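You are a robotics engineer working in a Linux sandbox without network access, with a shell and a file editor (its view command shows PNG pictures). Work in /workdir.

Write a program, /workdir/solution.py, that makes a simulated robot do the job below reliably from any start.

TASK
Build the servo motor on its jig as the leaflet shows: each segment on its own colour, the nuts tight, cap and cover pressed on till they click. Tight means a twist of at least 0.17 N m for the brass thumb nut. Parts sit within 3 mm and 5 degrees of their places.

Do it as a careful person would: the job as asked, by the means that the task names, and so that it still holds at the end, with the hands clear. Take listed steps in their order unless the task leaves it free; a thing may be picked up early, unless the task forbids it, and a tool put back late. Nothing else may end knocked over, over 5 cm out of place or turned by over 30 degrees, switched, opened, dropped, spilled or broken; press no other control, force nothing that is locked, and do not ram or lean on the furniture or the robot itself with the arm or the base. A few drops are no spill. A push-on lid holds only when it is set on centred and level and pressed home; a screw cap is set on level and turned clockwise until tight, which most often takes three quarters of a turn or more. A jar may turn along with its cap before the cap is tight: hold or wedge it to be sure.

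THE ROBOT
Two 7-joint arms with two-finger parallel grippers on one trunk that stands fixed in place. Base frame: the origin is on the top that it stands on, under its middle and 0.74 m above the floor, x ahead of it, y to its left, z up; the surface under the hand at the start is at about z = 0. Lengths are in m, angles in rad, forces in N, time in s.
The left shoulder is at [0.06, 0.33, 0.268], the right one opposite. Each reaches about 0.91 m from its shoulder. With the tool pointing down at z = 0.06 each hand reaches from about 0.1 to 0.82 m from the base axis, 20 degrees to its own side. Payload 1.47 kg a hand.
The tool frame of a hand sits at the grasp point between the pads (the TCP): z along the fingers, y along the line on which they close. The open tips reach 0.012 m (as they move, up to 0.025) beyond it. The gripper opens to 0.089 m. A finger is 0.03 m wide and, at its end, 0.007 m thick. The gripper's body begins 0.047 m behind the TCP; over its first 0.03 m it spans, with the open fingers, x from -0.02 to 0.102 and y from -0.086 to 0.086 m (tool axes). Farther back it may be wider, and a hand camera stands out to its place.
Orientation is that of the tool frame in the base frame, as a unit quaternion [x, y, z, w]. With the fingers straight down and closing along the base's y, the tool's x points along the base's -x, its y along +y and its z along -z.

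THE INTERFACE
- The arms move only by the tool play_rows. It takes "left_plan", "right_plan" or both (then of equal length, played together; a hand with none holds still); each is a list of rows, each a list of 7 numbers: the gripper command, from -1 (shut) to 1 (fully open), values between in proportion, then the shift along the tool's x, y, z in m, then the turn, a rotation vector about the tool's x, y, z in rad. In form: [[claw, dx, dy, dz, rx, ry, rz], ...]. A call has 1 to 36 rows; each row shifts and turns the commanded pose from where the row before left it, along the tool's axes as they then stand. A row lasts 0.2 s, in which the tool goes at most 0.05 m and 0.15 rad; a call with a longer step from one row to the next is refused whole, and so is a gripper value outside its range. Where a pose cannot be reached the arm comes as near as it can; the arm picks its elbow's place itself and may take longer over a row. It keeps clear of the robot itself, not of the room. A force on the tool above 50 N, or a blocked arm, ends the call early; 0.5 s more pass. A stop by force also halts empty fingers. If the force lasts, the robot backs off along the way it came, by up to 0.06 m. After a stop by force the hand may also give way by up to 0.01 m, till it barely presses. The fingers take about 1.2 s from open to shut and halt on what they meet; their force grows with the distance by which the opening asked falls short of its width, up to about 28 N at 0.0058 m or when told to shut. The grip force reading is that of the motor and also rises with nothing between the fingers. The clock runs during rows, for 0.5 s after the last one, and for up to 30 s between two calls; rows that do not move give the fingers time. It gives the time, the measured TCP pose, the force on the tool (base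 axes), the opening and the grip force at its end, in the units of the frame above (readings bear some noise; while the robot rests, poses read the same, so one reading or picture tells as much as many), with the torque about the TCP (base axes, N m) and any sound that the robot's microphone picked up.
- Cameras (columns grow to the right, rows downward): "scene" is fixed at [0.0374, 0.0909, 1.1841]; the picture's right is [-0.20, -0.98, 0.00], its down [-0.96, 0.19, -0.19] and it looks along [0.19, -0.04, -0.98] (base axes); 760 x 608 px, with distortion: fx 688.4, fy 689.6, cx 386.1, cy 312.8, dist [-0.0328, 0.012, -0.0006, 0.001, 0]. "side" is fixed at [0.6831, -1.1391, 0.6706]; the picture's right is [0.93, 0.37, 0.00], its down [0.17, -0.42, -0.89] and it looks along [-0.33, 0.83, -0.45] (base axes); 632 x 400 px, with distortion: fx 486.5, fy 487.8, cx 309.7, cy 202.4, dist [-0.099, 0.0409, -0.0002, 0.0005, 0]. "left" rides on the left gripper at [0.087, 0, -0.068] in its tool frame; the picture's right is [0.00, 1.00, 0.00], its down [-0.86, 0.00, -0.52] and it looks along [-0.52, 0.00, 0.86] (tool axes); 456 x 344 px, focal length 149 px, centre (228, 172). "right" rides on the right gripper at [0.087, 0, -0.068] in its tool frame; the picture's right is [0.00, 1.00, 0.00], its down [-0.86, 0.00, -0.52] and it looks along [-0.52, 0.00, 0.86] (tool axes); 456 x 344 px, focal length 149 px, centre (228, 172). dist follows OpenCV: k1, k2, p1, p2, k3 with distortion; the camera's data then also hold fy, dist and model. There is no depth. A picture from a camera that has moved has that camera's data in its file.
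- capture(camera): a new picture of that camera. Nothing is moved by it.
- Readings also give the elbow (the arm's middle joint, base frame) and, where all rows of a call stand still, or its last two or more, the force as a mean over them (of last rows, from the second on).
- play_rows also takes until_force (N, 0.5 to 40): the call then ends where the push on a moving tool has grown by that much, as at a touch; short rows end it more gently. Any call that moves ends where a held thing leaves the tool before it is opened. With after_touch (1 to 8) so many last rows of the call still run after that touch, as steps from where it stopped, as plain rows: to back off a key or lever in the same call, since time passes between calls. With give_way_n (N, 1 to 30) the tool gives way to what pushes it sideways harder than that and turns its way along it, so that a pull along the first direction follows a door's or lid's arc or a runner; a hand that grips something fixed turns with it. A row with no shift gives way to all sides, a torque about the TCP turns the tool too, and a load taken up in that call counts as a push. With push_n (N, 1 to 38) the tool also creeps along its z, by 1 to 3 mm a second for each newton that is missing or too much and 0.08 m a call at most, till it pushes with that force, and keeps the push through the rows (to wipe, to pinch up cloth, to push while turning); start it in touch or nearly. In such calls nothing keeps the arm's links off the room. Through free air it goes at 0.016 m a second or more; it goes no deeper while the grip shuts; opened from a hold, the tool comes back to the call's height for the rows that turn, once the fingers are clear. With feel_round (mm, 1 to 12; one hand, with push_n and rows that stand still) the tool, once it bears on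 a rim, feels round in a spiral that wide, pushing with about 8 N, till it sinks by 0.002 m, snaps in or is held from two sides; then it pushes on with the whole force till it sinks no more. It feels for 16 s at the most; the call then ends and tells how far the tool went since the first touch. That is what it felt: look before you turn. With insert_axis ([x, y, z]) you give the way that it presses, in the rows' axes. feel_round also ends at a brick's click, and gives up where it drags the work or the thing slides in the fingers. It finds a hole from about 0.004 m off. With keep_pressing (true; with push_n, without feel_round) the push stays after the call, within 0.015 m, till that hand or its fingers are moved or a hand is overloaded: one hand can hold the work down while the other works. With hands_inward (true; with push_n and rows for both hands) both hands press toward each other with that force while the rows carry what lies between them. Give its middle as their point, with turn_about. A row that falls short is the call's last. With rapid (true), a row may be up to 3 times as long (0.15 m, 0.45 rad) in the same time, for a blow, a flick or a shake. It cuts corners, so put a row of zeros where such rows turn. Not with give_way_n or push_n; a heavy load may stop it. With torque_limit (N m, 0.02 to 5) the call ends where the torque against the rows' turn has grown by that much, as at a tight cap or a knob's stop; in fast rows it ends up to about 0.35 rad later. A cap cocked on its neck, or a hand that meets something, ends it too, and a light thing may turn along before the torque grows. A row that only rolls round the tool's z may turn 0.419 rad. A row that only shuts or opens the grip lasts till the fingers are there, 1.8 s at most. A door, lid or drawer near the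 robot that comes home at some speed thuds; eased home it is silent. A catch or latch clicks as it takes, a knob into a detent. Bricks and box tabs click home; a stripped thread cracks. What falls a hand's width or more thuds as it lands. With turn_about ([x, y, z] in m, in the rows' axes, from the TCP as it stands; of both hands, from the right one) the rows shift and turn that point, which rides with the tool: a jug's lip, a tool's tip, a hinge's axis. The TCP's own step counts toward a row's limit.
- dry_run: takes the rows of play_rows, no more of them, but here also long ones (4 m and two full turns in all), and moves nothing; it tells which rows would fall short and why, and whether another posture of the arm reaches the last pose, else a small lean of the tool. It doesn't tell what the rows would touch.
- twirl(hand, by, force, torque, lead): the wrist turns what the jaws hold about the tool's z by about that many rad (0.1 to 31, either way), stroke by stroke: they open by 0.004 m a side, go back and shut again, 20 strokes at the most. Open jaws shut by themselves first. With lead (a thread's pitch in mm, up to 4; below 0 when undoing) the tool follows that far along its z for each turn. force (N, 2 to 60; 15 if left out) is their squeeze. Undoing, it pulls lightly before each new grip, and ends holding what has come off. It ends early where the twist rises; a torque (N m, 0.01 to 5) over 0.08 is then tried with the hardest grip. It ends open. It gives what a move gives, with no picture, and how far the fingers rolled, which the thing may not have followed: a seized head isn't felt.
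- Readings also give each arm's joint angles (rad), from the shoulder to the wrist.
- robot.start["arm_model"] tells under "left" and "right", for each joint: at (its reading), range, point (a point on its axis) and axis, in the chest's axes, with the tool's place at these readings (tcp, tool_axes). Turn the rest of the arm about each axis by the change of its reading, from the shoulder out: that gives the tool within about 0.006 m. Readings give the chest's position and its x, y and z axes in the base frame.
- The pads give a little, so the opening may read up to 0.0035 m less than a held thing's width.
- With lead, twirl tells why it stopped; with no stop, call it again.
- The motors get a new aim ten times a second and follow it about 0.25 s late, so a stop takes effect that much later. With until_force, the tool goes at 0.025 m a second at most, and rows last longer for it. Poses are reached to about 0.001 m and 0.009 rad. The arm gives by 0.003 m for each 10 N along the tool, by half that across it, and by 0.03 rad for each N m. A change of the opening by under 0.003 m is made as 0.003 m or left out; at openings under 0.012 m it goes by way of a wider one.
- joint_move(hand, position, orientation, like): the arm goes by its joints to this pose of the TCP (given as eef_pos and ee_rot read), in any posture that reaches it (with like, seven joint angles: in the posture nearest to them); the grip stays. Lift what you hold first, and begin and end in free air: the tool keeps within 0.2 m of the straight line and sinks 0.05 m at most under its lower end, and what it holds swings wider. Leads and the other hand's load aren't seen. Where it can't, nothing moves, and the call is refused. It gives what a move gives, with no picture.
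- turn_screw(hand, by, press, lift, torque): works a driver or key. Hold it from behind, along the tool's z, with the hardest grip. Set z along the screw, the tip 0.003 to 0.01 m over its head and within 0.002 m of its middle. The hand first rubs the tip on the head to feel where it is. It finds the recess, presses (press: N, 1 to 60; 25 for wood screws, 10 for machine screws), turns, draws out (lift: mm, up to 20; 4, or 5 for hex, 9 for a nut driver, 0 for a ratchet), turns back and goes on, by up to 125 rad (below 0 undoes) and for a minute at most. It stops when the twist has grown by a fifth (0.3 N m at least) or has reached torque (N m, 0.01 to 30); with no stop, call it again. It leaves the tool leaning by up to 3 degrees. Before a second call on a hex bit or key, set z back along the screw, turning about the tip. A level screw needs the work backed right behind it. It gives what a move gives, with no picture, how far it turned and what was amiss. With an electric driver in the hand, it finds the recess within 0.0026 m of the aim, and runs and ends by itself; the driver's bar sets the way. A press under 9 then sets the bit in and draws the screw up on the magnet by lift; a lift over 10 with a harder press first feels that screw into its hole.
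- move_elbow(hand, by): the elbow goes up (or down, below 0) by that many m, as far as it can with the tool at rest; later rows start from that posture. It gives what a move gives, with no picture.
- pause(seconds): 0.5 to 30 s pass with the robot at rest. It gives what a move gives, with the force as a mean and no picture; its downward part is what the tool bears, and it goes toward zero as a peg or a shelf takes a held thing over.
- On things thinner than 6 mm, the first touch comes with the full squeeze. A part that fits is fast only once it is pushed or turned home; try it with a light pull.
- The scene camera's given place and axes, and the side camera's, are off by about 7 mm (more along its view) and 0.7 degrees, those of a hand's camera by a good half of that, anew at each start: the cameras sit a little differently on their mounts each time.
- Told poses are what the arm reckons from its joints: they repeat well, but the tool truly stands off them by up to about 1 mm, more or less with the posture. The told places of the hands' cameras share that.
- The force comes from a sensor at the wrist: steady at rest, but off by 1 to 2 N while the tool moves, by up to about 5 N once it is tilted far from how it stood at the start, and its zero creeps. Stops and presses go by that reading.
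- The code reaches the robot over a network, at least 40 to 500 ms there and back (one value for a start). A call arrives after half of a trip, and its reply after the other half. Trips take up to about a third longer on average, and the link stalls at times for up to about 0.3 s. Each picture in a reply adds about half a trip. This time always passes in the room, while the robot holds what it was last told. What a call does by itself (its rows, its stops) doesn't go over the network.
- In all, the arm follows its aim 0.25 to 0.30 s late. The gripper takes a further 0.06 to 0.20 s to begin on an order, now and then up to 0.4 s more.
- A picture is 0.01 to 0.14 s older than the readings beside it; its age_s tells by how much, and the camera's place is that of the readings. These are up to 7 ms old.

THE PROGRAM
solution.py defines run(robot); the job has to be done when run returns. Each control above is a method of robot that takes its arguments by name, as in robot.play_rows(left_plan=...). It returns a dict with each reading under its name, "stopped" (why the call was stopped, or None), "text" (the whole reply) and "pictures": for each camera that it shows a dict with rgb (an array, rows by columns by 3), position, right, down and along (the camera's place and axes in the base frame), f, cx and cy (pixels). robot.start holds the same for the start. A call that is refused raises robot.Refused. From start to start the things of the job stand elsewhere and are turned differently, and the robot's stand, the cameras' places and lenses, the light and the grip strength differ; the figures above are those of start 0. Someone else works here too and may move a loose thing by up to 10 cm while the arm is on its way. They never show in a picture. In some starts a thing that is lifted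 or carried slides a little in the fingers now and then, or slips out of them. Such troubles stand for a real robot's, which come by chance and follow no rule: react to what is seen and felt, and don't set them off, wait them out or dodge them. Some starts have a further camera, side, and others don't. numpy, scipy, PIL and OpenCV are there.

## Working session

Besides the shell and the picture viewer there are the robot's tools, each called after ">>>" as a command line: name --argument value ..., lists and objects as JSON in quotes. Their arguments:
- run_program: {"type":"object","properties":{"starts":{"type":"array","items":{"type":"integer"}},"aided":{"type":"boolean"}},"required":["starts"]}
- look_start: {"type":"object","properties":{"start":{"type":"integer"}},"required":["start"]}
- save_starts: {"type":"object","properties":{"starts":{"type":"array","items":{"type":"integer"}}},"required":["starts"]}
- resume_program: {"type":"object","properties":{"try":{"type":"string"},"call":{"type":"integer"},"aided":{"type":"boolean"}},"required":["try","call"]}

Start 0 reads:
t: 0.0
left_eef_pos: [0.3928, 0.2446, 0.362]
left_ee_rot: [0.0, 1.0, 0.0, 0.0]
left_wrist_force: [0.0, 0.0, 0.0]
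left_wrist_torque: [0.0, 0.0, 0.0]
left_grip_width: 0.0888
left_grip_force: 0.0
left_joint angles: [1.346, -0.695, -0.728, 2.061, -0.442, 1.63, -2.426]
left_elbow: [0.059, 0.4909, 0.518]
right_eef_pos: [0.486, -0.084, 0.3459]
right_ee_rot: [0.001, 1.0, 0.0, 0.0]
right_wrist_force: [0.0, 0.0, 0.0]
right_wrist_torque: [0.0, 0.0, 0.0]
right_grip_width: 0.0888
right_grip_force: 0.0
right_joint angles: [0.339, 0.049, 0.192, 1.648, -0.01, 1.445, -2.609]
right_elbow: [0.119, -0.2988, 0.558]
chest position: [0.0, 0.0, 0.268]
chest axes: [[1.0, -0.0002, 0.0], [0.0002, 1.0, 0.0], [0.0, 0.0, 1.0]]
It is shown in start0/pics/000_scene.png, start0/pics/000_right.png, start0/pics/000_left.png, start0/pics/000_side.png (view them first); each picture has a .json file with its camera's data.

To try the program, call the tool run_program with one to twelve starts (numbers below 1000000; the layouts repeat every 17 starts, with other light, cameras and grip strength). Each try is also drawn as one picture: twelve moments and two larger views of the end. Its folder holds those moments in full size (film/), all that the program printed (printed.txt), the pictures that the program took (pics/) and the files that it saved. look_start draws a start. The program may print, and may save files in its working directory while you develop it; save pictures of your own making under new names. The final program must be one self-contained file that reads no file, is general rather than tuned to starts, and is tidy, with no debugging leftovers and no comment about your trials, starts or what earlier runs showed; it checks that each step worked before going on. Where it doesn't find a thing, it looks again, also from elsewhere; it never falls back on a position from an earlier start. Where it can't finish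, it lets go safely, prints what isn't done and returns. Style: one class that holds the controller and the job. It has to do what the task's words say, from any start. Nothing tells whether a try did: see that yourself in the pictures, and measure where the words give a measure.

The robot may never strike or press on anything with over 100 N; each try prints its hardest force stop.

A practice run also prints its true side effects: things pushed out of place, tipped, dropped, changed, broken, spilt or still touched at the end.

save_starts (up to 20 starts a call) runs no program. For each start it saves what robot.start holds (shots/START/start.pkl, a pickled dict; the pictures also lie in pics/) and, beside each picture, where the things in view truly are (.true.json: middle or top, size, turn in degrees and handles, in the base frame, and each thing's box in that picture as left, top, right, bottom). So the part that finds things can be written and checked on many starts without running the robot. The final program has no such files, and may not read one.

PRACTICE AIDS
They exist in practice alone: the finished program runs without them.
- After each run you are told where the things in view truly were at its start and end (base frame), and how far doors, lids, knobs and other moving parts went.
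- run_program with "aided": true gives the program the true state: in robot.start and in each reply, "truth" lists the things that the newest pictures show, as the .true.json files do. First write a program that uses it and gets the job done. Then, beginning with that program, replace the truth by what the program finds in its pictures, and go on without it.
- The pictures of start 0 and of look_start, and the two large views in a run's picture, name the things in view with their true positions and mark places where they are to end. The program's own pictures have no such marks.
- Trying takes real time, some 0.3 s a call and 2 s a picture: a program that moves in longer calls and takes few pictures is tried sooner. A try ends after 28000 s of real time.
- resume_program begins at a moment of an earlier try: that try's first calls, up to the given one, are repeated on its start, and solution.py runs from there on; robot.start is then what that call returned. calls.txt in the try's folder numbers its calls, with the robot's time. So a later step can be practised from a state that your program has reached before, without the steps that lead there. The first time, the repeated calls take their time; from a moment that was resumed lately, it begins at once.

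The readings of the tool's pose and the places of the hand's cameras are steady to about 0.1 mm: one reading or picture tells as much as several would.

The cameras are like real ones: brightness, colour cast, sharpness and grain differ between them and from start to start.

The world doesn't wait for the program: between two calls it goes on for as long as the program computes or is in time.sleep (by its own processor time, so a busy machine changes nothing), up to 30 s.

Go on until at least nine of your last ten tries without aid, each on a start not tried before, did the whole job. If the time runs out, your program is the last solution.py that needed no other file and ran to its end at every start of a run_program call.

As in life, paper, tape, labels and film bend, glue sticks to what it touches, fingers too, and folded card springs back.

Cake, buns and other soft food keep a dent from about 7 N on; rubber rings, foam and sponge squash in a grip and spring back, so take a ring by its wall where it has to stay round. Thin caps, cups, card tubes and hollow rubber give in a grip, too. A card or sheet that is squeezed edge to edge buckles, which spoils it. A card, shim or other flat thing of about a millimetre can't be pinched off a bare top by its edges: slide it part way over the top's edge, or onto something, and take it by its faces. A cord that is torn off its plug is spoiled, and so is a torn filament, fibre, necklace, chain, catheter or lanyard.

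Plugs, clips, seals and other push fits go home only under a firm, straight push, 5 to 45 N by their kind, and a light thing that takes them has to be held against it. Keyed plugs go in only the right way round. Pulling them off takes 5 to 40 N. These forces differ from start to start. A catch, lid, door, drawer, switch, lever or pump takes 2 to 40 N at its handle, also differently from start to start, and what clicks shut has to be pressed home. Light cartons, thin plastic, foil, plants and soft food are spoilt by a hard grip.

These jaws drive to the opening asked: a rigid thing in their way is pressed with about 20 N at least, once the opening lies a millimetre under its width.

```bash
cd /workdir; ls -laR . | head -50; cat start0/pics/*.json; nproc; free -g; python3 -V
```

```text
.:
total 16
drwxr-xr-x  4 agent agent 4096 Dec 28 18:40 .
drwxr-xr-x 22 root  root  4096 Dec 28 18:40 ..
drwxr-xr-x  2 agent agent 4096 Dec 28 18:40 pics
drwxr-xr-x  3 agent agent 4096 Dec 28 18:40 start0

./pics:
total 8
drwxr-xr-x 2 agent agent 4096 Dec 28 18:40 .
drwxr-xr-x 4 agent agent 4096 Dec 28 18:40 ..

./start0:
total 12
drwxr-xr-x 3 agent agent 4096 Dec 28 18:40 .
drwxr-xr-x 4 agent agent 4096 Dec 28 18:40 ..
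drwxr-xr-x 2 agent agent 4096 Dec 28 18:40 pics

./start0/pics:
total 1548
drwxr-xr-x 2 agent agent   4096 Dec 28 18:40 .
drwxr-xr-x 3 agent agent   4096 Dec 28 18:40 ..
-rw-r--r-- 1 agent agent    194 Jan  1  1970 000_left.json
-rw-r--r-- 1 agent agent 244029 Jan  1  1970 000_left.png
-rw-r--r-- 1 agent agent    197 Jan  1  1970 000_right.json
-rw-r--r-- 1 agent agent 284152 Jan  1  1970 000_right.png
-rw-r--r-- 1 agent agent    274 Jan  1  1970 000_scene.json
-rw-r--r-- 1 agent agent 608947 Jan  1  1970 000_scene.png
-rw-r--r-- 1 agent agent    276 Jan  1  1970 000_side.json
-rw-r--r-- 1 agent agent 414969 Jan  1  1970 000_side.png
{"position": [0.3057, 0.2443, 0.4302], "right": [0.0014, 1.0, 0.0015], "down": [0.8558, -0.002, 0.5173], "along": [0.5173, 0.0005, -0.8558], "f": 149.2, "cx": 228.0, "cy": 172.0, "age_s": 0.023}{"position": [0.3994, -0.0838, 0.4122], "right": [0.0025, 1.0, 0.0011], "down": [0.8557, -0.0028, 0.5175], "along": [0.5175, -0.0003, -0.8557], "f": 149.2, "cx": 228.0, "cy": 172.0, "age_s": 0.039}{"position": [0.0374, 0.0909, 1.1841], "right": [-0.1963, -0.9805, 0.0], "down": [-0.962, 0.1926, -0.1936], "along": [0.1898, -0.038, -0.9811], "f": 688.4, "cx": 386.1, "cy": 312.8, "fy": 689.6, "dist": [-0.0328, 0.012, -0.0006, 0.001, 0], "model": "radial", "age_s": 0.034}{"position": [0.6831, -1.1391, 0.6706], "right": [0.9276, 0.3737, 0.0], "down": [0.1678, -0.4166, -0.8935], "along": [-0.3339, 0.8288, -0.4491], "f": 486.5, "cx": 309.7, "cy": 202.4, "fy": 487.8, "dist": [-0.099, 0.0409, -0.0002, 0.0005, 0], "model": "radial", "age_s": 0.043}2
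               total        used        free      shared  buff/cache   available
Mem:               3           0           3           0           0           3
Swap:              0           0           0
Python 3.13.15
```

View /workdir/start0/pics/000_scene.png

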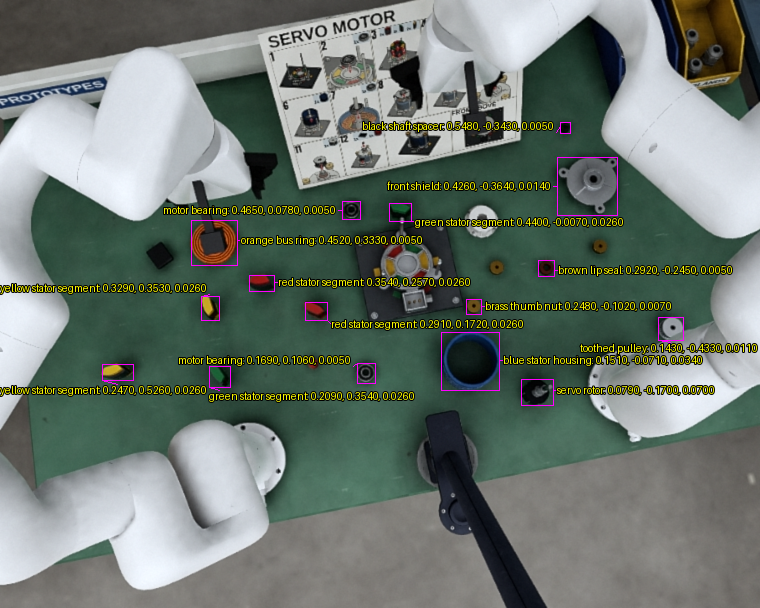

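View /workdir/start0/pics/000_right.png

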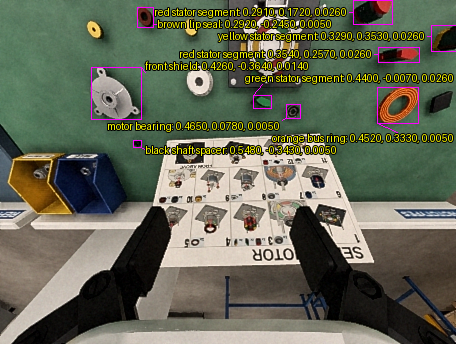

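View /workdir/start0/pics/000_left.png

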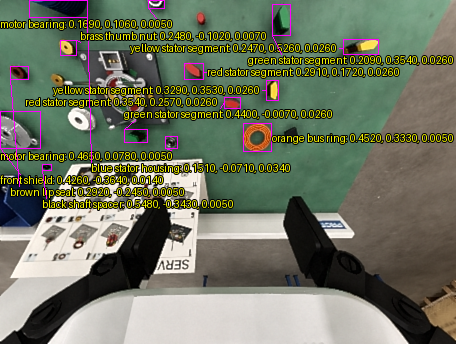

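View /workdir/start0/pics/000_side.png

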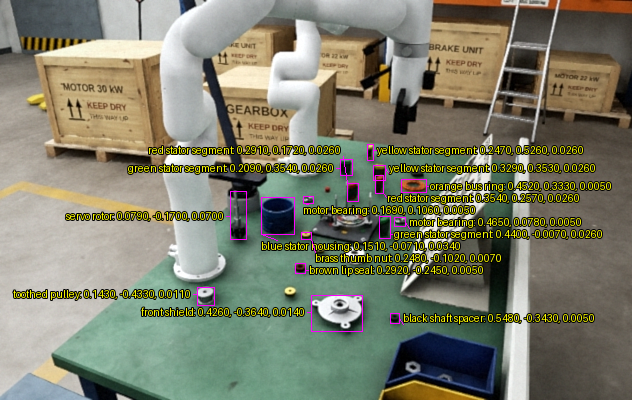

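>>> save_starts --starts '[0,1,2,3,4,5,6,7,8,9,10,11,12,13,14,15,16]'

```text
shots/0: start.pkl, pics/000_scene.true.json, pics/000_right.true.json, pics/000_left.true.json, pics/000_side.true.json
shots/1: start.pkl, pics/000_scene.true.json, pics/000_right.true.json, pics/000_left.true.json, pics/000_side.true.json
shots/2: start.pkl, pics/000_scene.true.json, pics/000_right.true.json, pics/000_left.true.json, pics/000_side.true.json
shots/3: start.pkl, pics/000_scene.true.json, pics/000_right.true.json, pics/000_left.true.json, pics/000_side.true.json
shots/4: start.pkl, pics/000_scene.true.json, pics/000_right.true.json, pics/000_left.true.json, pics/000_side.true.json
shots/5: start.pkl, pics/000_scene.true.json, pics/000_right.true.json, pics/000_left.true.json, pics/000_side.true.json
shots/6: start.pkl, pics/000_scene.true.json, pics/000_right.true.json, pics/000_left.true.json, pics/000_side.true.json
shots/7: start.pkl, pics/000_scene.true.json, pics/000_right.true.json, pics/000_left.true.json, pics/000_side.true.json
shots/8: start.pkl, pics/000_scene.true.json, pics/000_right.true.json, pics/000_left.true.json, pics/000_side.true.json
shots/9: start.pkl, pics/000_scene.true.json, pics/000_right.true.json, pics/000_left.true.json, pics/000_side.true.json
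shots/10: start.pkl, pics/000_scene.true.json, pics/000_right.true.json, pics/000_left.true.json, pics/000_side.true.json
shots/11: start.pkl, pics/000_scene.true.json, pics/000_right.true.json, pics/000_left.true.json, pics/000_side.true.json
shots/12: start.pkl, pics/000_scene.true.json, pics/000_right.true.json, pics/000_left.true.json, pics/000_side.true.json
shots/13: start.pkl, pics/000_scene.true.json, pics/000_right.true.json, pics/000_left.true.json, pics/000_side.true.json
shots/14: start.pkl, pics/000_scene.true.json, pics/000_right.true.json, pics/000_left.true.json, pics/000_side.true.json
shots/15: start.pkl, pics/000_scene.true.json, pics/000_right.true.json, pics/000_left.true.json, pics/000_side.true.json
shots/16: start.pkl, pics/000_scene.true.json, pics/000_right.true.json, pics/000_left.true.json, pics/000_side.true.json
```

```bash
cd /workdir; ls shots/0 shots/0/pics; python3 -c "
import json
d=json.load(open('shots/0/pics/000_scene.true.json'))
print(type(d))
for x in (d if isinstance(d,list) else d.items()): print(x)
import pickle
s=pickle.load(open('shots/0/start.pkl','rb'))
for k,v in s.items():
    if k!='pictures': print(k,':',v)
for k,v in s['pictures'].items(): print(k,{a:(b if a!='rgb' else b.shape) for a,b in v.items()})
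"; pip list 2>/dev/null
```

```text
shots/0:
pics
start.pkl

shots/0/pics:
000_left.json
000_left.png
000_left.true.json
000_right.json
000_right.png
000_right.true.json
000_scene.json
000_scene.png
000_scene.true.json
000_side.json
000_side.png
000_side.true.json
<class 'dict'>
('time_s', 0.0)
('things', [{'name': 'motor bearing', 'centre': [0.169, 0.106, 0.005], 'size': [0.032, 0.032, 0.01], 'yaw': 122.0, 'tilt': 0, 'foot_top_z': [0.0, 0.01], 'box': [357, 363, 375, 383]}, {'name': 'motor bearing', 'centre': [0.465, 0.078, 0.005], 'size': [0.032, 0.032, 0.01], 'yaw': -80.0, 'tilt': 0, 'foot_top_z': [0.0, 0.01], 'box': [342, 201, 360, 219]}, {'name': 'yellow stator segment', 'centre': [0.329, 0.353, 0.026], 'size': [0.018, 0.04, 0.051], 'yaw': 98.0, 'tilt': 0, 'foot_top_z': [0.0, 0.051], 'box': [201, 296, 219, 320]}, {'name': 'green stator segment', 'centre': [0.44, -0.007, 0.026], 'size': [0.018, 0.04, 0.051], 'yaw': -22.0, 'tilt': 0, 'foot_top_z': [0.0, 0.051], 'box': [389, 203, 411, 221]}, {'name': 'red stator segment', 'centre': [0.354, 0.257, 0.026], 'size': [0.018, 0.04, 0.051], 'yaw': 170.0, 'tilt': 0, 'foot_top_z': [0.0, 0.051], 'box': [249, 275, 274, 291]}, {'name': 'yellow stator segment', 'centre': [0.247, 0.526, 0.026], 'size': [0.018, 0.04, 0.051], 'yaw': -173.0, 'tilt': 0, 'foot_top_z': [0.0, 0.051], 'box': [102, 364, 133, 380]}, {'name': 'green stator segment', 'centre': [0.209, 0.354, 0.026], 'size': [0.018, 0.04, 0.051], 'yaw': 116.0, 'tilt': 0, 'foot_top_z': [0.0, 0.051], 'box': [209, 366, 230, 387]}, {'name': 'red stator segment', 'centre': [0.291, 0.172, 0.026], 'size': [0.018, 0.04, 0.051], 'yaw': -33.0, 'tilt': 0, 'foot_top_z': [0.0, 0.051], 'box': [305, 302, 327, 320]}, {'name': 'orange bus ring', 'centre': [0.452, 0.333, 0.005], 'size': [0.08, 0.08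, 0.01], 'yaw': 64.0, 'tilt': 0, 'foot_top_z': [0.0, 0.01], 'box': [191, 220, 237, 265]}, {'name': 'blue stator housing', 'centre': [0.151, -0.071, 0.034], 'size': [0.092, 0.092, 0.068], 'yaw': -170.0, 'tilt': 0, 'foot_top_z': [0.0, 0.068], 'box': [441, 332, 499, 390]}, {'name': 'servo rotor', 'centre': [0.079, -0.17, 0.07], 'size': [0.042, 0.042, 0.139], 'yaw': -94.0, 'tilt': 0, 'foot_top_z': [0.0, 0.139], 'box': [521, 379, 553, 405]}, {'name': 'front shield', 'centre': [0.426, -0.364, 0.014], 'size': [0.111, 0.109, 0.027], 'yaw': 91.0, 'tilt': 0, 'foot_top_z': [0.0, 0.027], 'box': [557, 157, 617, 215]}, {'name': 'brown lip seal', 'centre': [0.292, -0.245, 0.005], 'size': [0.026, 0.026, 0.01], 'yaw': -33.0, 'tilt': 0, 'foot_top_z': [0.0, 0.01], 'box': [538, 260, 554, 276]}, {'name': 'black shaft spacer', 'centre': [0.548, -0.343, 0.005], 'size': [0.018, 0.018, 0.01], 'yaw': 97.0, 'tilt': 0, 'foot_top_z': [0.0, 0.01], 'box': [560, 122, 570, 133]}, {'name': 'toothed pulley', 'centre': [0.143, -0.433, 0.011], 'size': [0.035, 0.035, 0.022], 'yaw': 170.0, 'tilt': 0, 'foot_top_z': [0.0, 0.022], 'box': [658, 317, 683, 340]}, {'name': 'brass thumb nut', 'centre': [0.248, -0.102, 0.007], 'size': [0.024, 0.024, 0.014], 'yaw': -54.0, 'tilt': 0, 'foot_top_z': [0.0, 0.014], 'box': [466, 299, 481, 314]}])
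stopped : None
text : t: 0.0
left_eef_pos: [0.3928, 0.2446, 0.362]
left_ee_rot: [0.0, 1.0, 0.0, 0.0]
left_wrist_force: [0.0, 0.0, 0.0]
left_wrist_torque: [0.0, 0.0, 0.0]
left_grip_width: 0.0888
left_grip_force: 0.0
left_joint angles: [1.346, -0.695, -0.728, 2.061, -0.442, 1.63, -2.426]
left_elbow: [0.059, 0.4909, 0.518]
right_eef_pos: [0.486, -0.084, 0.3459]
right_ee_rot: [0.001, 1.0, 0.0, 0.0]
right_wrist_force: [0.0, 0.0, 0.0]
right_wrist_torque: [0.0, 0.0, 0.0]
right_grip_width: 0.0888
right_grip_force: 0.0
right_joint angles: [0.339, 0.049, 0.192, 1.648, -0.01, 1.445, -2.609]
right_elbow: [0.119, -0.2988, 0.558]
chest position: [0.0, 0.0, 0.268]
chest axes: [[1.0, -0.0002, 0.0], [0.0002, 1.0, 0.0], [0.0, 0.0, 1.0]]
t : 0.0
left_eef_pos : [0.3928, 0.2446, 0.362]
left_ee_rot : [0.0, 1.0, 0.0, 0.0]
left_wrist_force : [0.0, 0.0, 0.0]
left_wrist_torque : [0.0, 0.0, 0.0]
left_grip_width : 0.0888
left_grip_force : 0.0
left_joint angles : [1.346, -0.695, -0.728, 2.061, -0.442, 1.63, -2.426]
left_elbow : [0.059, 0.4909, 0.518]
right_eef_pos : [0.486, -0.084, 0.3459]
right_ee_rot : [0.001, 1.0, 0.0, 0.0]
right_wrist_force : [0.0, 0.0, 0.0]
right_wrist_torque : [0.0, 0.0, 0.0]
right_grip_width : 0.0888
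right_grip_force : 0.0
right_joint angles : [0.339, 0.049, 0.192, 1.648, -0.01, 1.445, -2.609]
right_elbow : [0.119, -0.2988, 0.558]
chest position : [0.0, 0.0, 0.268]
chest axes : [[1.0, -0.0002, 0.0], [0.0002, 1.0, 0.0], [0.0, 0.0, 1.0]]
arm_model : {'left': {'at': [1.34495, -0.69447, -0.72833, 2.06071, -0.44104, 1.63049, -2.42583], 'range': [[-3.05433, 3.05433], [-2.02458, 2.05949], [-3.05433, 3.05433], [-0.05236, 3.15905], [-3.05433, 3.05433], [-1.65806, 3.10669], [-3.05433, 3.05433]], 'point': [[0.06, 0.33, 0.0], [0.06, 0.33, 0.0], [0.018, 0.5127, 0.2252], [0.0588, 0.4912, 0.2503], [0.3353, 0.2946, 0.3407], [0.3353, 0.2946, 0.3407], [0.3927, 0.2447, 0.2437]], 'axis': [[0.0, 0.0, -1.0], [0.9746, 0.2239, 0.0], [0.1433, -0.6237, -0.7684], [0.6128, 0.6656, -0.426], [-0.7532, 0.6551, -0.0598], [0.6563, 0.7545, 0.0001], [-0.0002, 0.0, 1.0]], 'slides': [False, False, False, False, False, False, False], 'tcp': [0.3927, 0.2447, 0.0939], 'tool_axes': [[-1.0, 0.0, -0.0002], [0.0, 1.0, 0.0], [0.0002, 0.0, -1.0]]}, 'right': {'at': [0.3379, 0.04852, 0.19251, 1.64777, -0.00995, 1.44601, -2.60892], 'range': [[-3.05433, 3.05433], [-2.02458, 2.05949], [-3.05433, 3.05433], [-0.05236, 3.15905], [-3.05433, 3.05433], [-1.65806, 3.10669], [-3.05433, 3.05433]], 'point': [[0.06, -0.33, 0.0], [0.06, -0.33, 0.0], [0.0734, -0.3253, 0.2927], [0.1186, -0.2988, 0.2902], [0.4202, -0.1223, 0.3246], [0.4202, -0.1223, 0.3246], [0.4858, -0.0838, 0.2276]], 'axis': [[0.0, 0.0, 1.0], [-0.3315, 0.9434, 0.0], [0.0457, 0.0161, 0.9988], [-0.5058, 0.8626, 0.0093], [0.8554, 0.5029, -0.1241], [-0.5069, 0.862, -0.0007], [0.0006, -0.0004, -1.0]], 'slides': [False, False, False, False, False, False, False], 'tcp': [0.4859, -0.0838, 0.0778], 'tool_axes': [[-1.0, 0.0011, -0.0006], [0.0011, 1.0, -0.0004], [0.0006, -0.0004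, -1.0]]}}
scene {'position': array([0.0374, 0.0909, 1.1841]), 'right': array([-0.1963, -0.9805,  0.    ]), 'down': array([-0.962 ,  0.1926, -0.1936]), 'along': array([ 0.1898, -0.038 , -0.9811]), 'f': 688.4, 'cx': 386.1, 'cy': 312.8, 'fy': 689.6, 'dist': array([-0.0328,  0.012 , -0.0006,  0.001 ,  0.    ]), 'model': 'radial', 'age_s': 0.034, 'rgb': (608, 760, 3)}
right {'position': array([ 0.3994, -0.0838,  0.4122]), 'right': array([0.0025, 1.    , 0.0011]), 'down': array([ 0.8557, -0.0028,  0.5175]), 'along': array([ 5.175e-01, -3.000e-04, -8.557e-01]), 'f': 149.2, 'cx': 228.0, 'cy': 172.0, 'age_s': 0.039, 'rgb': (344, 456, 3)}
left {'position': array([0.3057, 0.2443, 0.4302]), 'right': array([0.0014, 1.    , 0.0015]), 'down': array([ 0.8558, -0.002 ,  0.5173]), 'along': array([ 5.173e-01,  5.000e-04, -8.558e-01]), 'f': 149.2, 'cx': 228.0, 'cy': 172.0, 'age_s': 0.023, 'rgb': (344, 456, 3)}
side {'position': array([ 0.6831, -1.1391,  0.6706]), 'right': array([0.9276, 0.3737, 0.    ]), 'down': array([ 0.1678, -0.4166, -0.8935]), 'along': array([-0.3339,  0.8288, -0.4491]), 'f': 486.5, 'cx': 309.7, 'cy': 202.4, 'fy': 487.8, 'dist': array([-0.099 ,  0.0409, -0.0002,  0.0005,  0.    ]), 'model': 'radial', 'age_s': 0.043, 'rgb': (400, 632, 3)}
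```

```bash
cd /workdir; mkdir -p v tools; cat > tools/crop.py <<'E'
import sys,cv2
f,x0,y0,x1,y1,s,o=sys.argv[1],*map(int,sys.argv[2:6]),float(sys.argv[6]),sys.argv[7]
im=cv2.imread(f)[y0:y1,x0:x1]
cv2.imwrite(o,cv2.resize(im,None,fx=s,fy=s,interpolation=cv2.INTER_CUBIC))
E
python3 tools/crop.py shots/0/pics/000_scene.png 80 0 720 440 2.2 v/a.png
python3 -c "
import cv2,scipy,numpy,PIL; print(cv2.__version__,scipy.__version__,numpy.__version__)
import importlib.util as u
for m in ['torch','sklearn','matplotlib','mujoco','numba','skimage']: print(m,u.find_spec(m) is not None)
"; which gcc g++ cc
python3 - <<'E'
import json,glob
for s in range(17):
    names={}
    for f in glob.glob(f'/workdir/shots/{s}/pics/*.true.json'):
        for t in json.load(open(f))['things']:
            names[(t['name'],tuple(t['centre']))]=t
    print(s,len(names), sorted(set(n for n,_ in names)))
E
```

```text
4.12.0 1.16.1 2.3.5
torch False
sklearn False
matplotlib False
mujoco True
numba False
skimage False
0 16 ['black shaft spacer', 'blue stator housing', 'brass thumb nut', 'brown lip seal', 'front shield', 'green stator segment', 'motor bearing', 'orange bus ring', 'red stator segment', 'servo rotor', 'toothed pulley', 'yellow stator segment']
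1 16 ['black shaft spacer', 'blue stator housing', 'brass thumb nut', 'brown lip seal', 'front shield', 'green stator segment', 'motor bearing', 'orange bus ring', 'red stator segment', 'servo rotor', 'toothed pulley', 'yellow stator segment']
2 16 ['black shaft spacer', 'blue stator housing', 'brass thumb nut', 'brown lip seal', 'front shield', 'green stator segment', 'motor bearing', 'orange bus ring', 'red stator segment', 'servo rotor', 'toothed pulley', 'yellow stator segment']
3 16 ['black shaft spacer', 'blue stator housing', 'brass thumb nut', 'brown lip seal', 'front shield', 'green stator segment', 'motor bearing', 'orange bus ring', 'red stator segment', 'servo rotor', 'toothed pulley', 'yellow stator segment']
4 16 ['black shaft spacer', 'blue stator housing', 'brass thumb nut', 'brown lip seal', 'front shield', 'green stator segment', 'motor bearing', 'orange bus ring', 'red stator segment', 'servo rotor', 'toothed pulley', 'yellow stator segment']
5 16 ['black shaft spacer', 'blue stator housing', 'brass thumb nut', 'brown lip seal', 'front shield', 'green stator segment', 'motor bearing', 'orange bus ring', 'red stator segment', 'servo rotor', 'toothed pulley', 'yellow stator segment']
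6 16 ['black shaft spacer', 'blue stator housing', 'brass thumb nut', 'brown lip seal', 'front shield', 'green stator segment', 'motor bearing', 'orange bus ring', 'red stator segment', 'servo rotor', 'toothed pulley', 'yellow stator segment']
7 16 ['black shaft spacer', 'blue stator housing', 'brass thumb nut', 'brown lip seal', 'front shield', 'green stator segment', 'motor bearing', 'orange bus ring', 'red stator segment', 'servo rotor', 'toothed pulley', 'yellow stator segment']
8 16 ['black shaft spacer', 'blue stator housing', 'brass thumb nut', 'brown lip seal', 'front shield', 'green stator segment', 'motor bearing', 'orange bus ring', 'red stator segment', 'servo rotor', 'toothed pulley', 'yellow stator segment']
9 16 ['black shaft spacer', 'blue stator housing', 'brass thumb nut', 'brown lip seal', 'front shield', 'green stator segment', 'motor bearing', 'orange bus ring', 'red stator segment', 'servo rotor', 'toothed pulley', 'yellow stator segment']
10 16 ['black shaft spacer', 'blue stator housing', 'brass thumb nut', 'brown lip seal', 'front shield', 'green stator segment', 'motor bearing', 'orange bus ring', 'red stator segment', 'servo rotor', 'toothed pulley', 'yellow stator segment']
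11 16 ['black shaft spacer', 'blue stator housing', 'brass thumb nut', 'brown lip seal', 'front shield', 'green stator segment', 'motor bearing', 'orange bus ring', 'red stator segment', 'servo rotor', 'toothed pulley', 'yellow stator segment']
12 16 ['black shaft spacer', 'blue stator housing', 'brass thumb nut', 'brown lip seal', 'front shield', 'green stator segment', 'motor bearing', 'orange bus ring', 'red stator segment', 'servo rotor', 'toothed pulley', 'yellow stator segment']
13 16 ['black shaft spacer', 'blue stator housing', 'brass thumb nut', 'brown lip seal', 'front shield', 'green stator segment', 'motor bearing', 'orange bus ring', 'red stator segment', 'servo rotor', 'toothed pulley', 'yellow stator segment']
14 16 ['black shaft spacer', 'blue stator housing', 'brass thumb nut', 'brown lip seal', 'front shield', 'green stator segment', 'motor bearing', 'orange bus ring', 'red stator segment', 'servo rotor', 'toothed pulley', 'yellow stator segment']
15 16 ['black shaft spacer', 'blue stator housing', 'brass thumb nut', 'brown lip seal', 'front shield', 'green stator segment', 'motor bearing', 'orange bus ring', 'red stator segment', 'servo rotor', 'toothed pulley', 'yellow stator segment']
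16 16 ['black shaft spacer', 'blue stator housing', 'brass thumb nut', 'brown lip seal', 'front shield', 'green stator segment', 'motor bearing', 'orange bus ring', 'red stator segment', 'servo rotor', 'toothed pulley', 'yellow stator segment']which: no gcc in (/usr/local/sbin:/usr/local/bin:/usr/sbin:/usr/bin:/sbin:/bin)
which: no g++ in (/usr/local/sbin:/usr/local/bin:/usr/sbin:/usr/bin:/sbin:/bin)
which: no cc in (/usr/local/sbin:/usr/local/bin:/usr/sbin:/usr/bin:/sbin:/bin)
```

View /workdir/v/a.png

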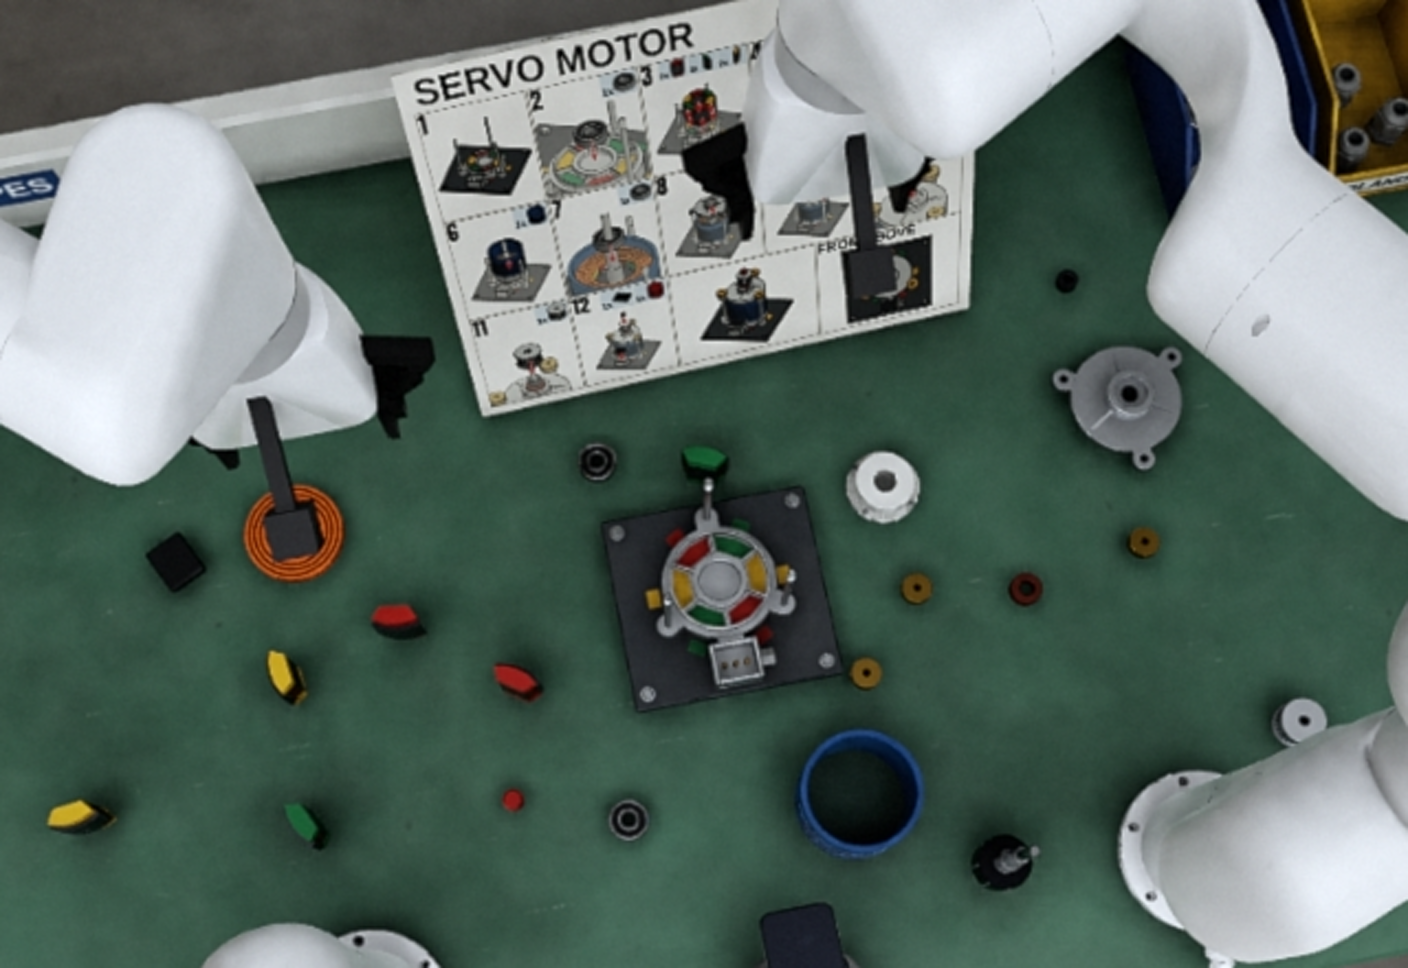

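```bash
cd /workdir; python3 - <<'E'
import cv2,numpy as np
for k in range(3):
    ims=[cv2.imread(f'shots/{s}/pics/000_scene.png') for s in range(1+k*4,5+k*4)]
    print([i.shape for i in ims])
    ims=[cv2.resize(i,(912,730),interpolation=cv2.INTER_CUBIC) for i in ims]
    cv2.imwrite(f'v/m{k}.png',np.vstack([np.hstack(ims[:2]),np.hstack(ims[2:])]))
import pickle
for s in range(17):
    d=pickle.load(open(f'shots/{s}/start.pkl','rb'))
    p=d['pictures']
    print(s,d['left_eef_pos'],d['right_eef_pos'],p['scene']['position'],p['scene']['along'],p['scene']['f'],p['scene']['rgb'].shape,p['left']['f'],p['left']['rgb'].shape,list(p), d['arm_model']['left']['point'][0],d['chest position'])
E
```

```text
[(608, 760, 3), (608, 760, 3), (608, 760, 3), (608, 760, 3)]
[(608, 760, 3), (608, 760, 3), (608, 760, 3), (608, 760, 3)]
[(608, 760, 3), (608, 760, 3), (608, 760, 3), (608, 760, 3)]
0 [0.3928, 0.2446, 0.362] [0.486, -0.084, 0.3459] [0.0374 0.0909 1.1841] [ 0.1898 -0.038  -0.9811] 688.4 (608, 760, 3) 149.2 (344, 456, 3) ['scene', 'right', 'left', 'side'] [0.06, 0.33, 0.0] [0.0, 0.0, 0.268]
1 [0.3797, 0.516, 0.3516] [0.3904, 0.022, 0.3866] [0.1982 0.0916 1.2401] [ 0.1494  0.0541 -0.9873] 675.5 (608, 760, 3) 149.2 (344, 456, 3) ['scene', 'right', 'left', 'side'] [0.06, 0.33, 0.0] [-0.0001, -0.0001, 0.2681]
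2 [0.3642, 0.1434, 0.3464] [0.36, -0.1533, 0.3885] [-0.0921 -0.0115  0.7828] [ 0.4716 -0.0803 -0.8781] 410.2 (608, 760, 3) 149.2 (344, 456, 3) ['scene', 'right', 'left', 'side'] [0.06, 0.33, 0.0] [0.0, 0.0001, 0.2679]
3 [0.3822, 0.0874, 0.2962] [0.3845, -0.2571, 0.3355] [ 0.9925 -0.6745  0.8296] [-0.5499  0.463  -0.6951] 587.1 (608, 760, 3) 149.2 (344, 456, 3) ['scene', 'right', 'left', 'side'] [0.06, 0.33, 0.0] [-0.0002, 0.0001, 0.2681]
4 [0.3904, 0.0324, 0.3129] [0.3571, -0.3682, 0.3432] [ 0.5231 -0.2645  1.5784] [-0.1156  0.0037 -0.9933] 704.6 (608, 760, 3) 149.2 (344, 456, 3) ['scene', 'right', 'left', 'side'] [0.06, 0.33, 0.0] [0.0, 0.0001, 0.2679]
5 [0.3727, 0.1201, 0.3436] [0.352, -0.1718, 0.3255] [ 0.7272 -0.1813  1.5368] [-0.2809  0.0456 -0.9586] 796.9 (608, 760, 3) 149.2 (344, 456, 3) ['scene', 'right', 'left', 'side'] [0.06, 0.33, 0.0] [-0.0002, -0.0, 0.2681]
6 [0.3727, 0.1221, 0.3472] [0.3632, -0.1463, 0.3329] [-0.1201 -0.0646  1.1898] [ 0.325   0.0212 -0.9455] 692.1 (608, 760, 3) 149.2 (344, 456, 3) ['scene', 'right', 'left', 'side'] [0.06, 0.33, 0.0] [-0.0, -0.0001, 0.2679]
7 [0.3907, -0.029, 0.3831] [0.0686, -0.7301, 0.364] [ 0.3928 -0.419   1.2107] [-0.0725  0.1529 -0.9856] 506.0 (608, 760, 3) 149.2 (344, 456, 3) ['scene', 'right', 'left', 'side'] [0.06, 0.33, 0.0] [0.0, -0.0001, 0.268]
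8 [0.4141, 0.2067, 0.3152] [0.3793, -0.0977, 0.3982] [0.159  0.1737 1.5787] [ 0.1241 -0.05   -0.991 ] 796.9 (608, 760, 3) 149.2 (344, 456, 3) ['scene', 'right', 'left', 'side'] [0.06, 0.33, 0.0] [-0.0, 0.0001, 0.2681]
9 [0.3154, -0.0561, 0.3982] [0.3624, -0.3784, 0.391] [ 0.7066 -0.0433  1.471 ] [-0.2661 -0.1026 -0.9585] 796.9 (608, 760, 3) 149.2 (344, 456, 3) ['scene', 'right', 'left', 'side'] [0.06, 0.33, 0.0] [0.0, -0.0001, 0.2681]
10 [0.3851, 0.0709, 0.2933] [0.3544, -0.2978, 0.3519] [-0.0402  0.1108  1.1702] [ 0.2595 -0.1832 -0.9482] 702.3 (608, 760, 3) 149.2 (344, 456, 3) ['scene', 'right', 'left', 'side'] [0.06, 0.33, 0.0] [0.0001, -0.0, 0.268]
11 [0.3996, 0.2333, 0.3236] [0.3817, -0.0896, 0.3362] [ 0.0199 -0.0013  1.2144] [ 0.2369 -0.0376 -0.9708] 701.4 (608, 760, 3) 149.2 (344, 456, 3) ['scene', 'right', 'left', 'side'] [0.06, 0.33, 0.0] [-0.0, 0.0001, 0.2681]
12 [0.3797, 0.0959, 0.3704] [0.3521, -0.1707, 0.335] [ 0.0157 -0.1583  1.2233] [ 0.2663  0.0033 -0.9639] 625.4 (608, 760, 3) 149.2 (344, 456, 3) ['scene', 'right', 'left', 'side'] [0.06, 0.33, 0.0] [-0.0001, 0.0, 0.2681]
13 [0.4268, 0.1784, 0.294] [0.4267, -0.1796, 0.3081] [-0.063  -0.0583  1.1958] [ 0.3188 -0.0028 -0.9478] 687.8 (608, 760, 3) 149.2 (344, 456, 3) ['scene', 'right', 'left', 'side'] [0.06, 0.33, 0.0] [0.0001, 0.0, 0.2681]
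14 [0.4555, 0.0812, 0.3782] [0.3675, -0.2815, 0.3524] [ 0.1781 -0.1149  1.2064] [ 0.0885 -0.0054 -0.9961] 631.4 (608, 760, 3) 149.2 (344, 456, 3) ['scene', 'right', 'left', 'side'] [0.06, 0.33, 0.0] [0.0, 0.0, 0.268]
15 [0.3927, 0.2445, 0.3724] [0.3734, -0.1171, 0.3216] [ 0.5927 -0.1544  1.1753] [-0.2489  0.0986 -0.9635] 684.0 (608, 760, 3) 149.2 (344, 456, 3) ['scene', 'right', 'left', 'side'] [0.06, 0.33, 0.0] [-0.0001, 0.0001, 0.2679]
16 [0.3719, 0.1227, 0.3842] [0.3597, -0.1539, 0.3383] [ 0.8487 -0.0927  1.4721] [-0.3779 -0.025  -0.9255] 762.4 (608, 760, 3) 149.2 (344, 456, 3) ['scene', 'right', 'left', 'side'] [0.06, 0.33, 0.0] [0.0001, -0.0, 0.268]
```

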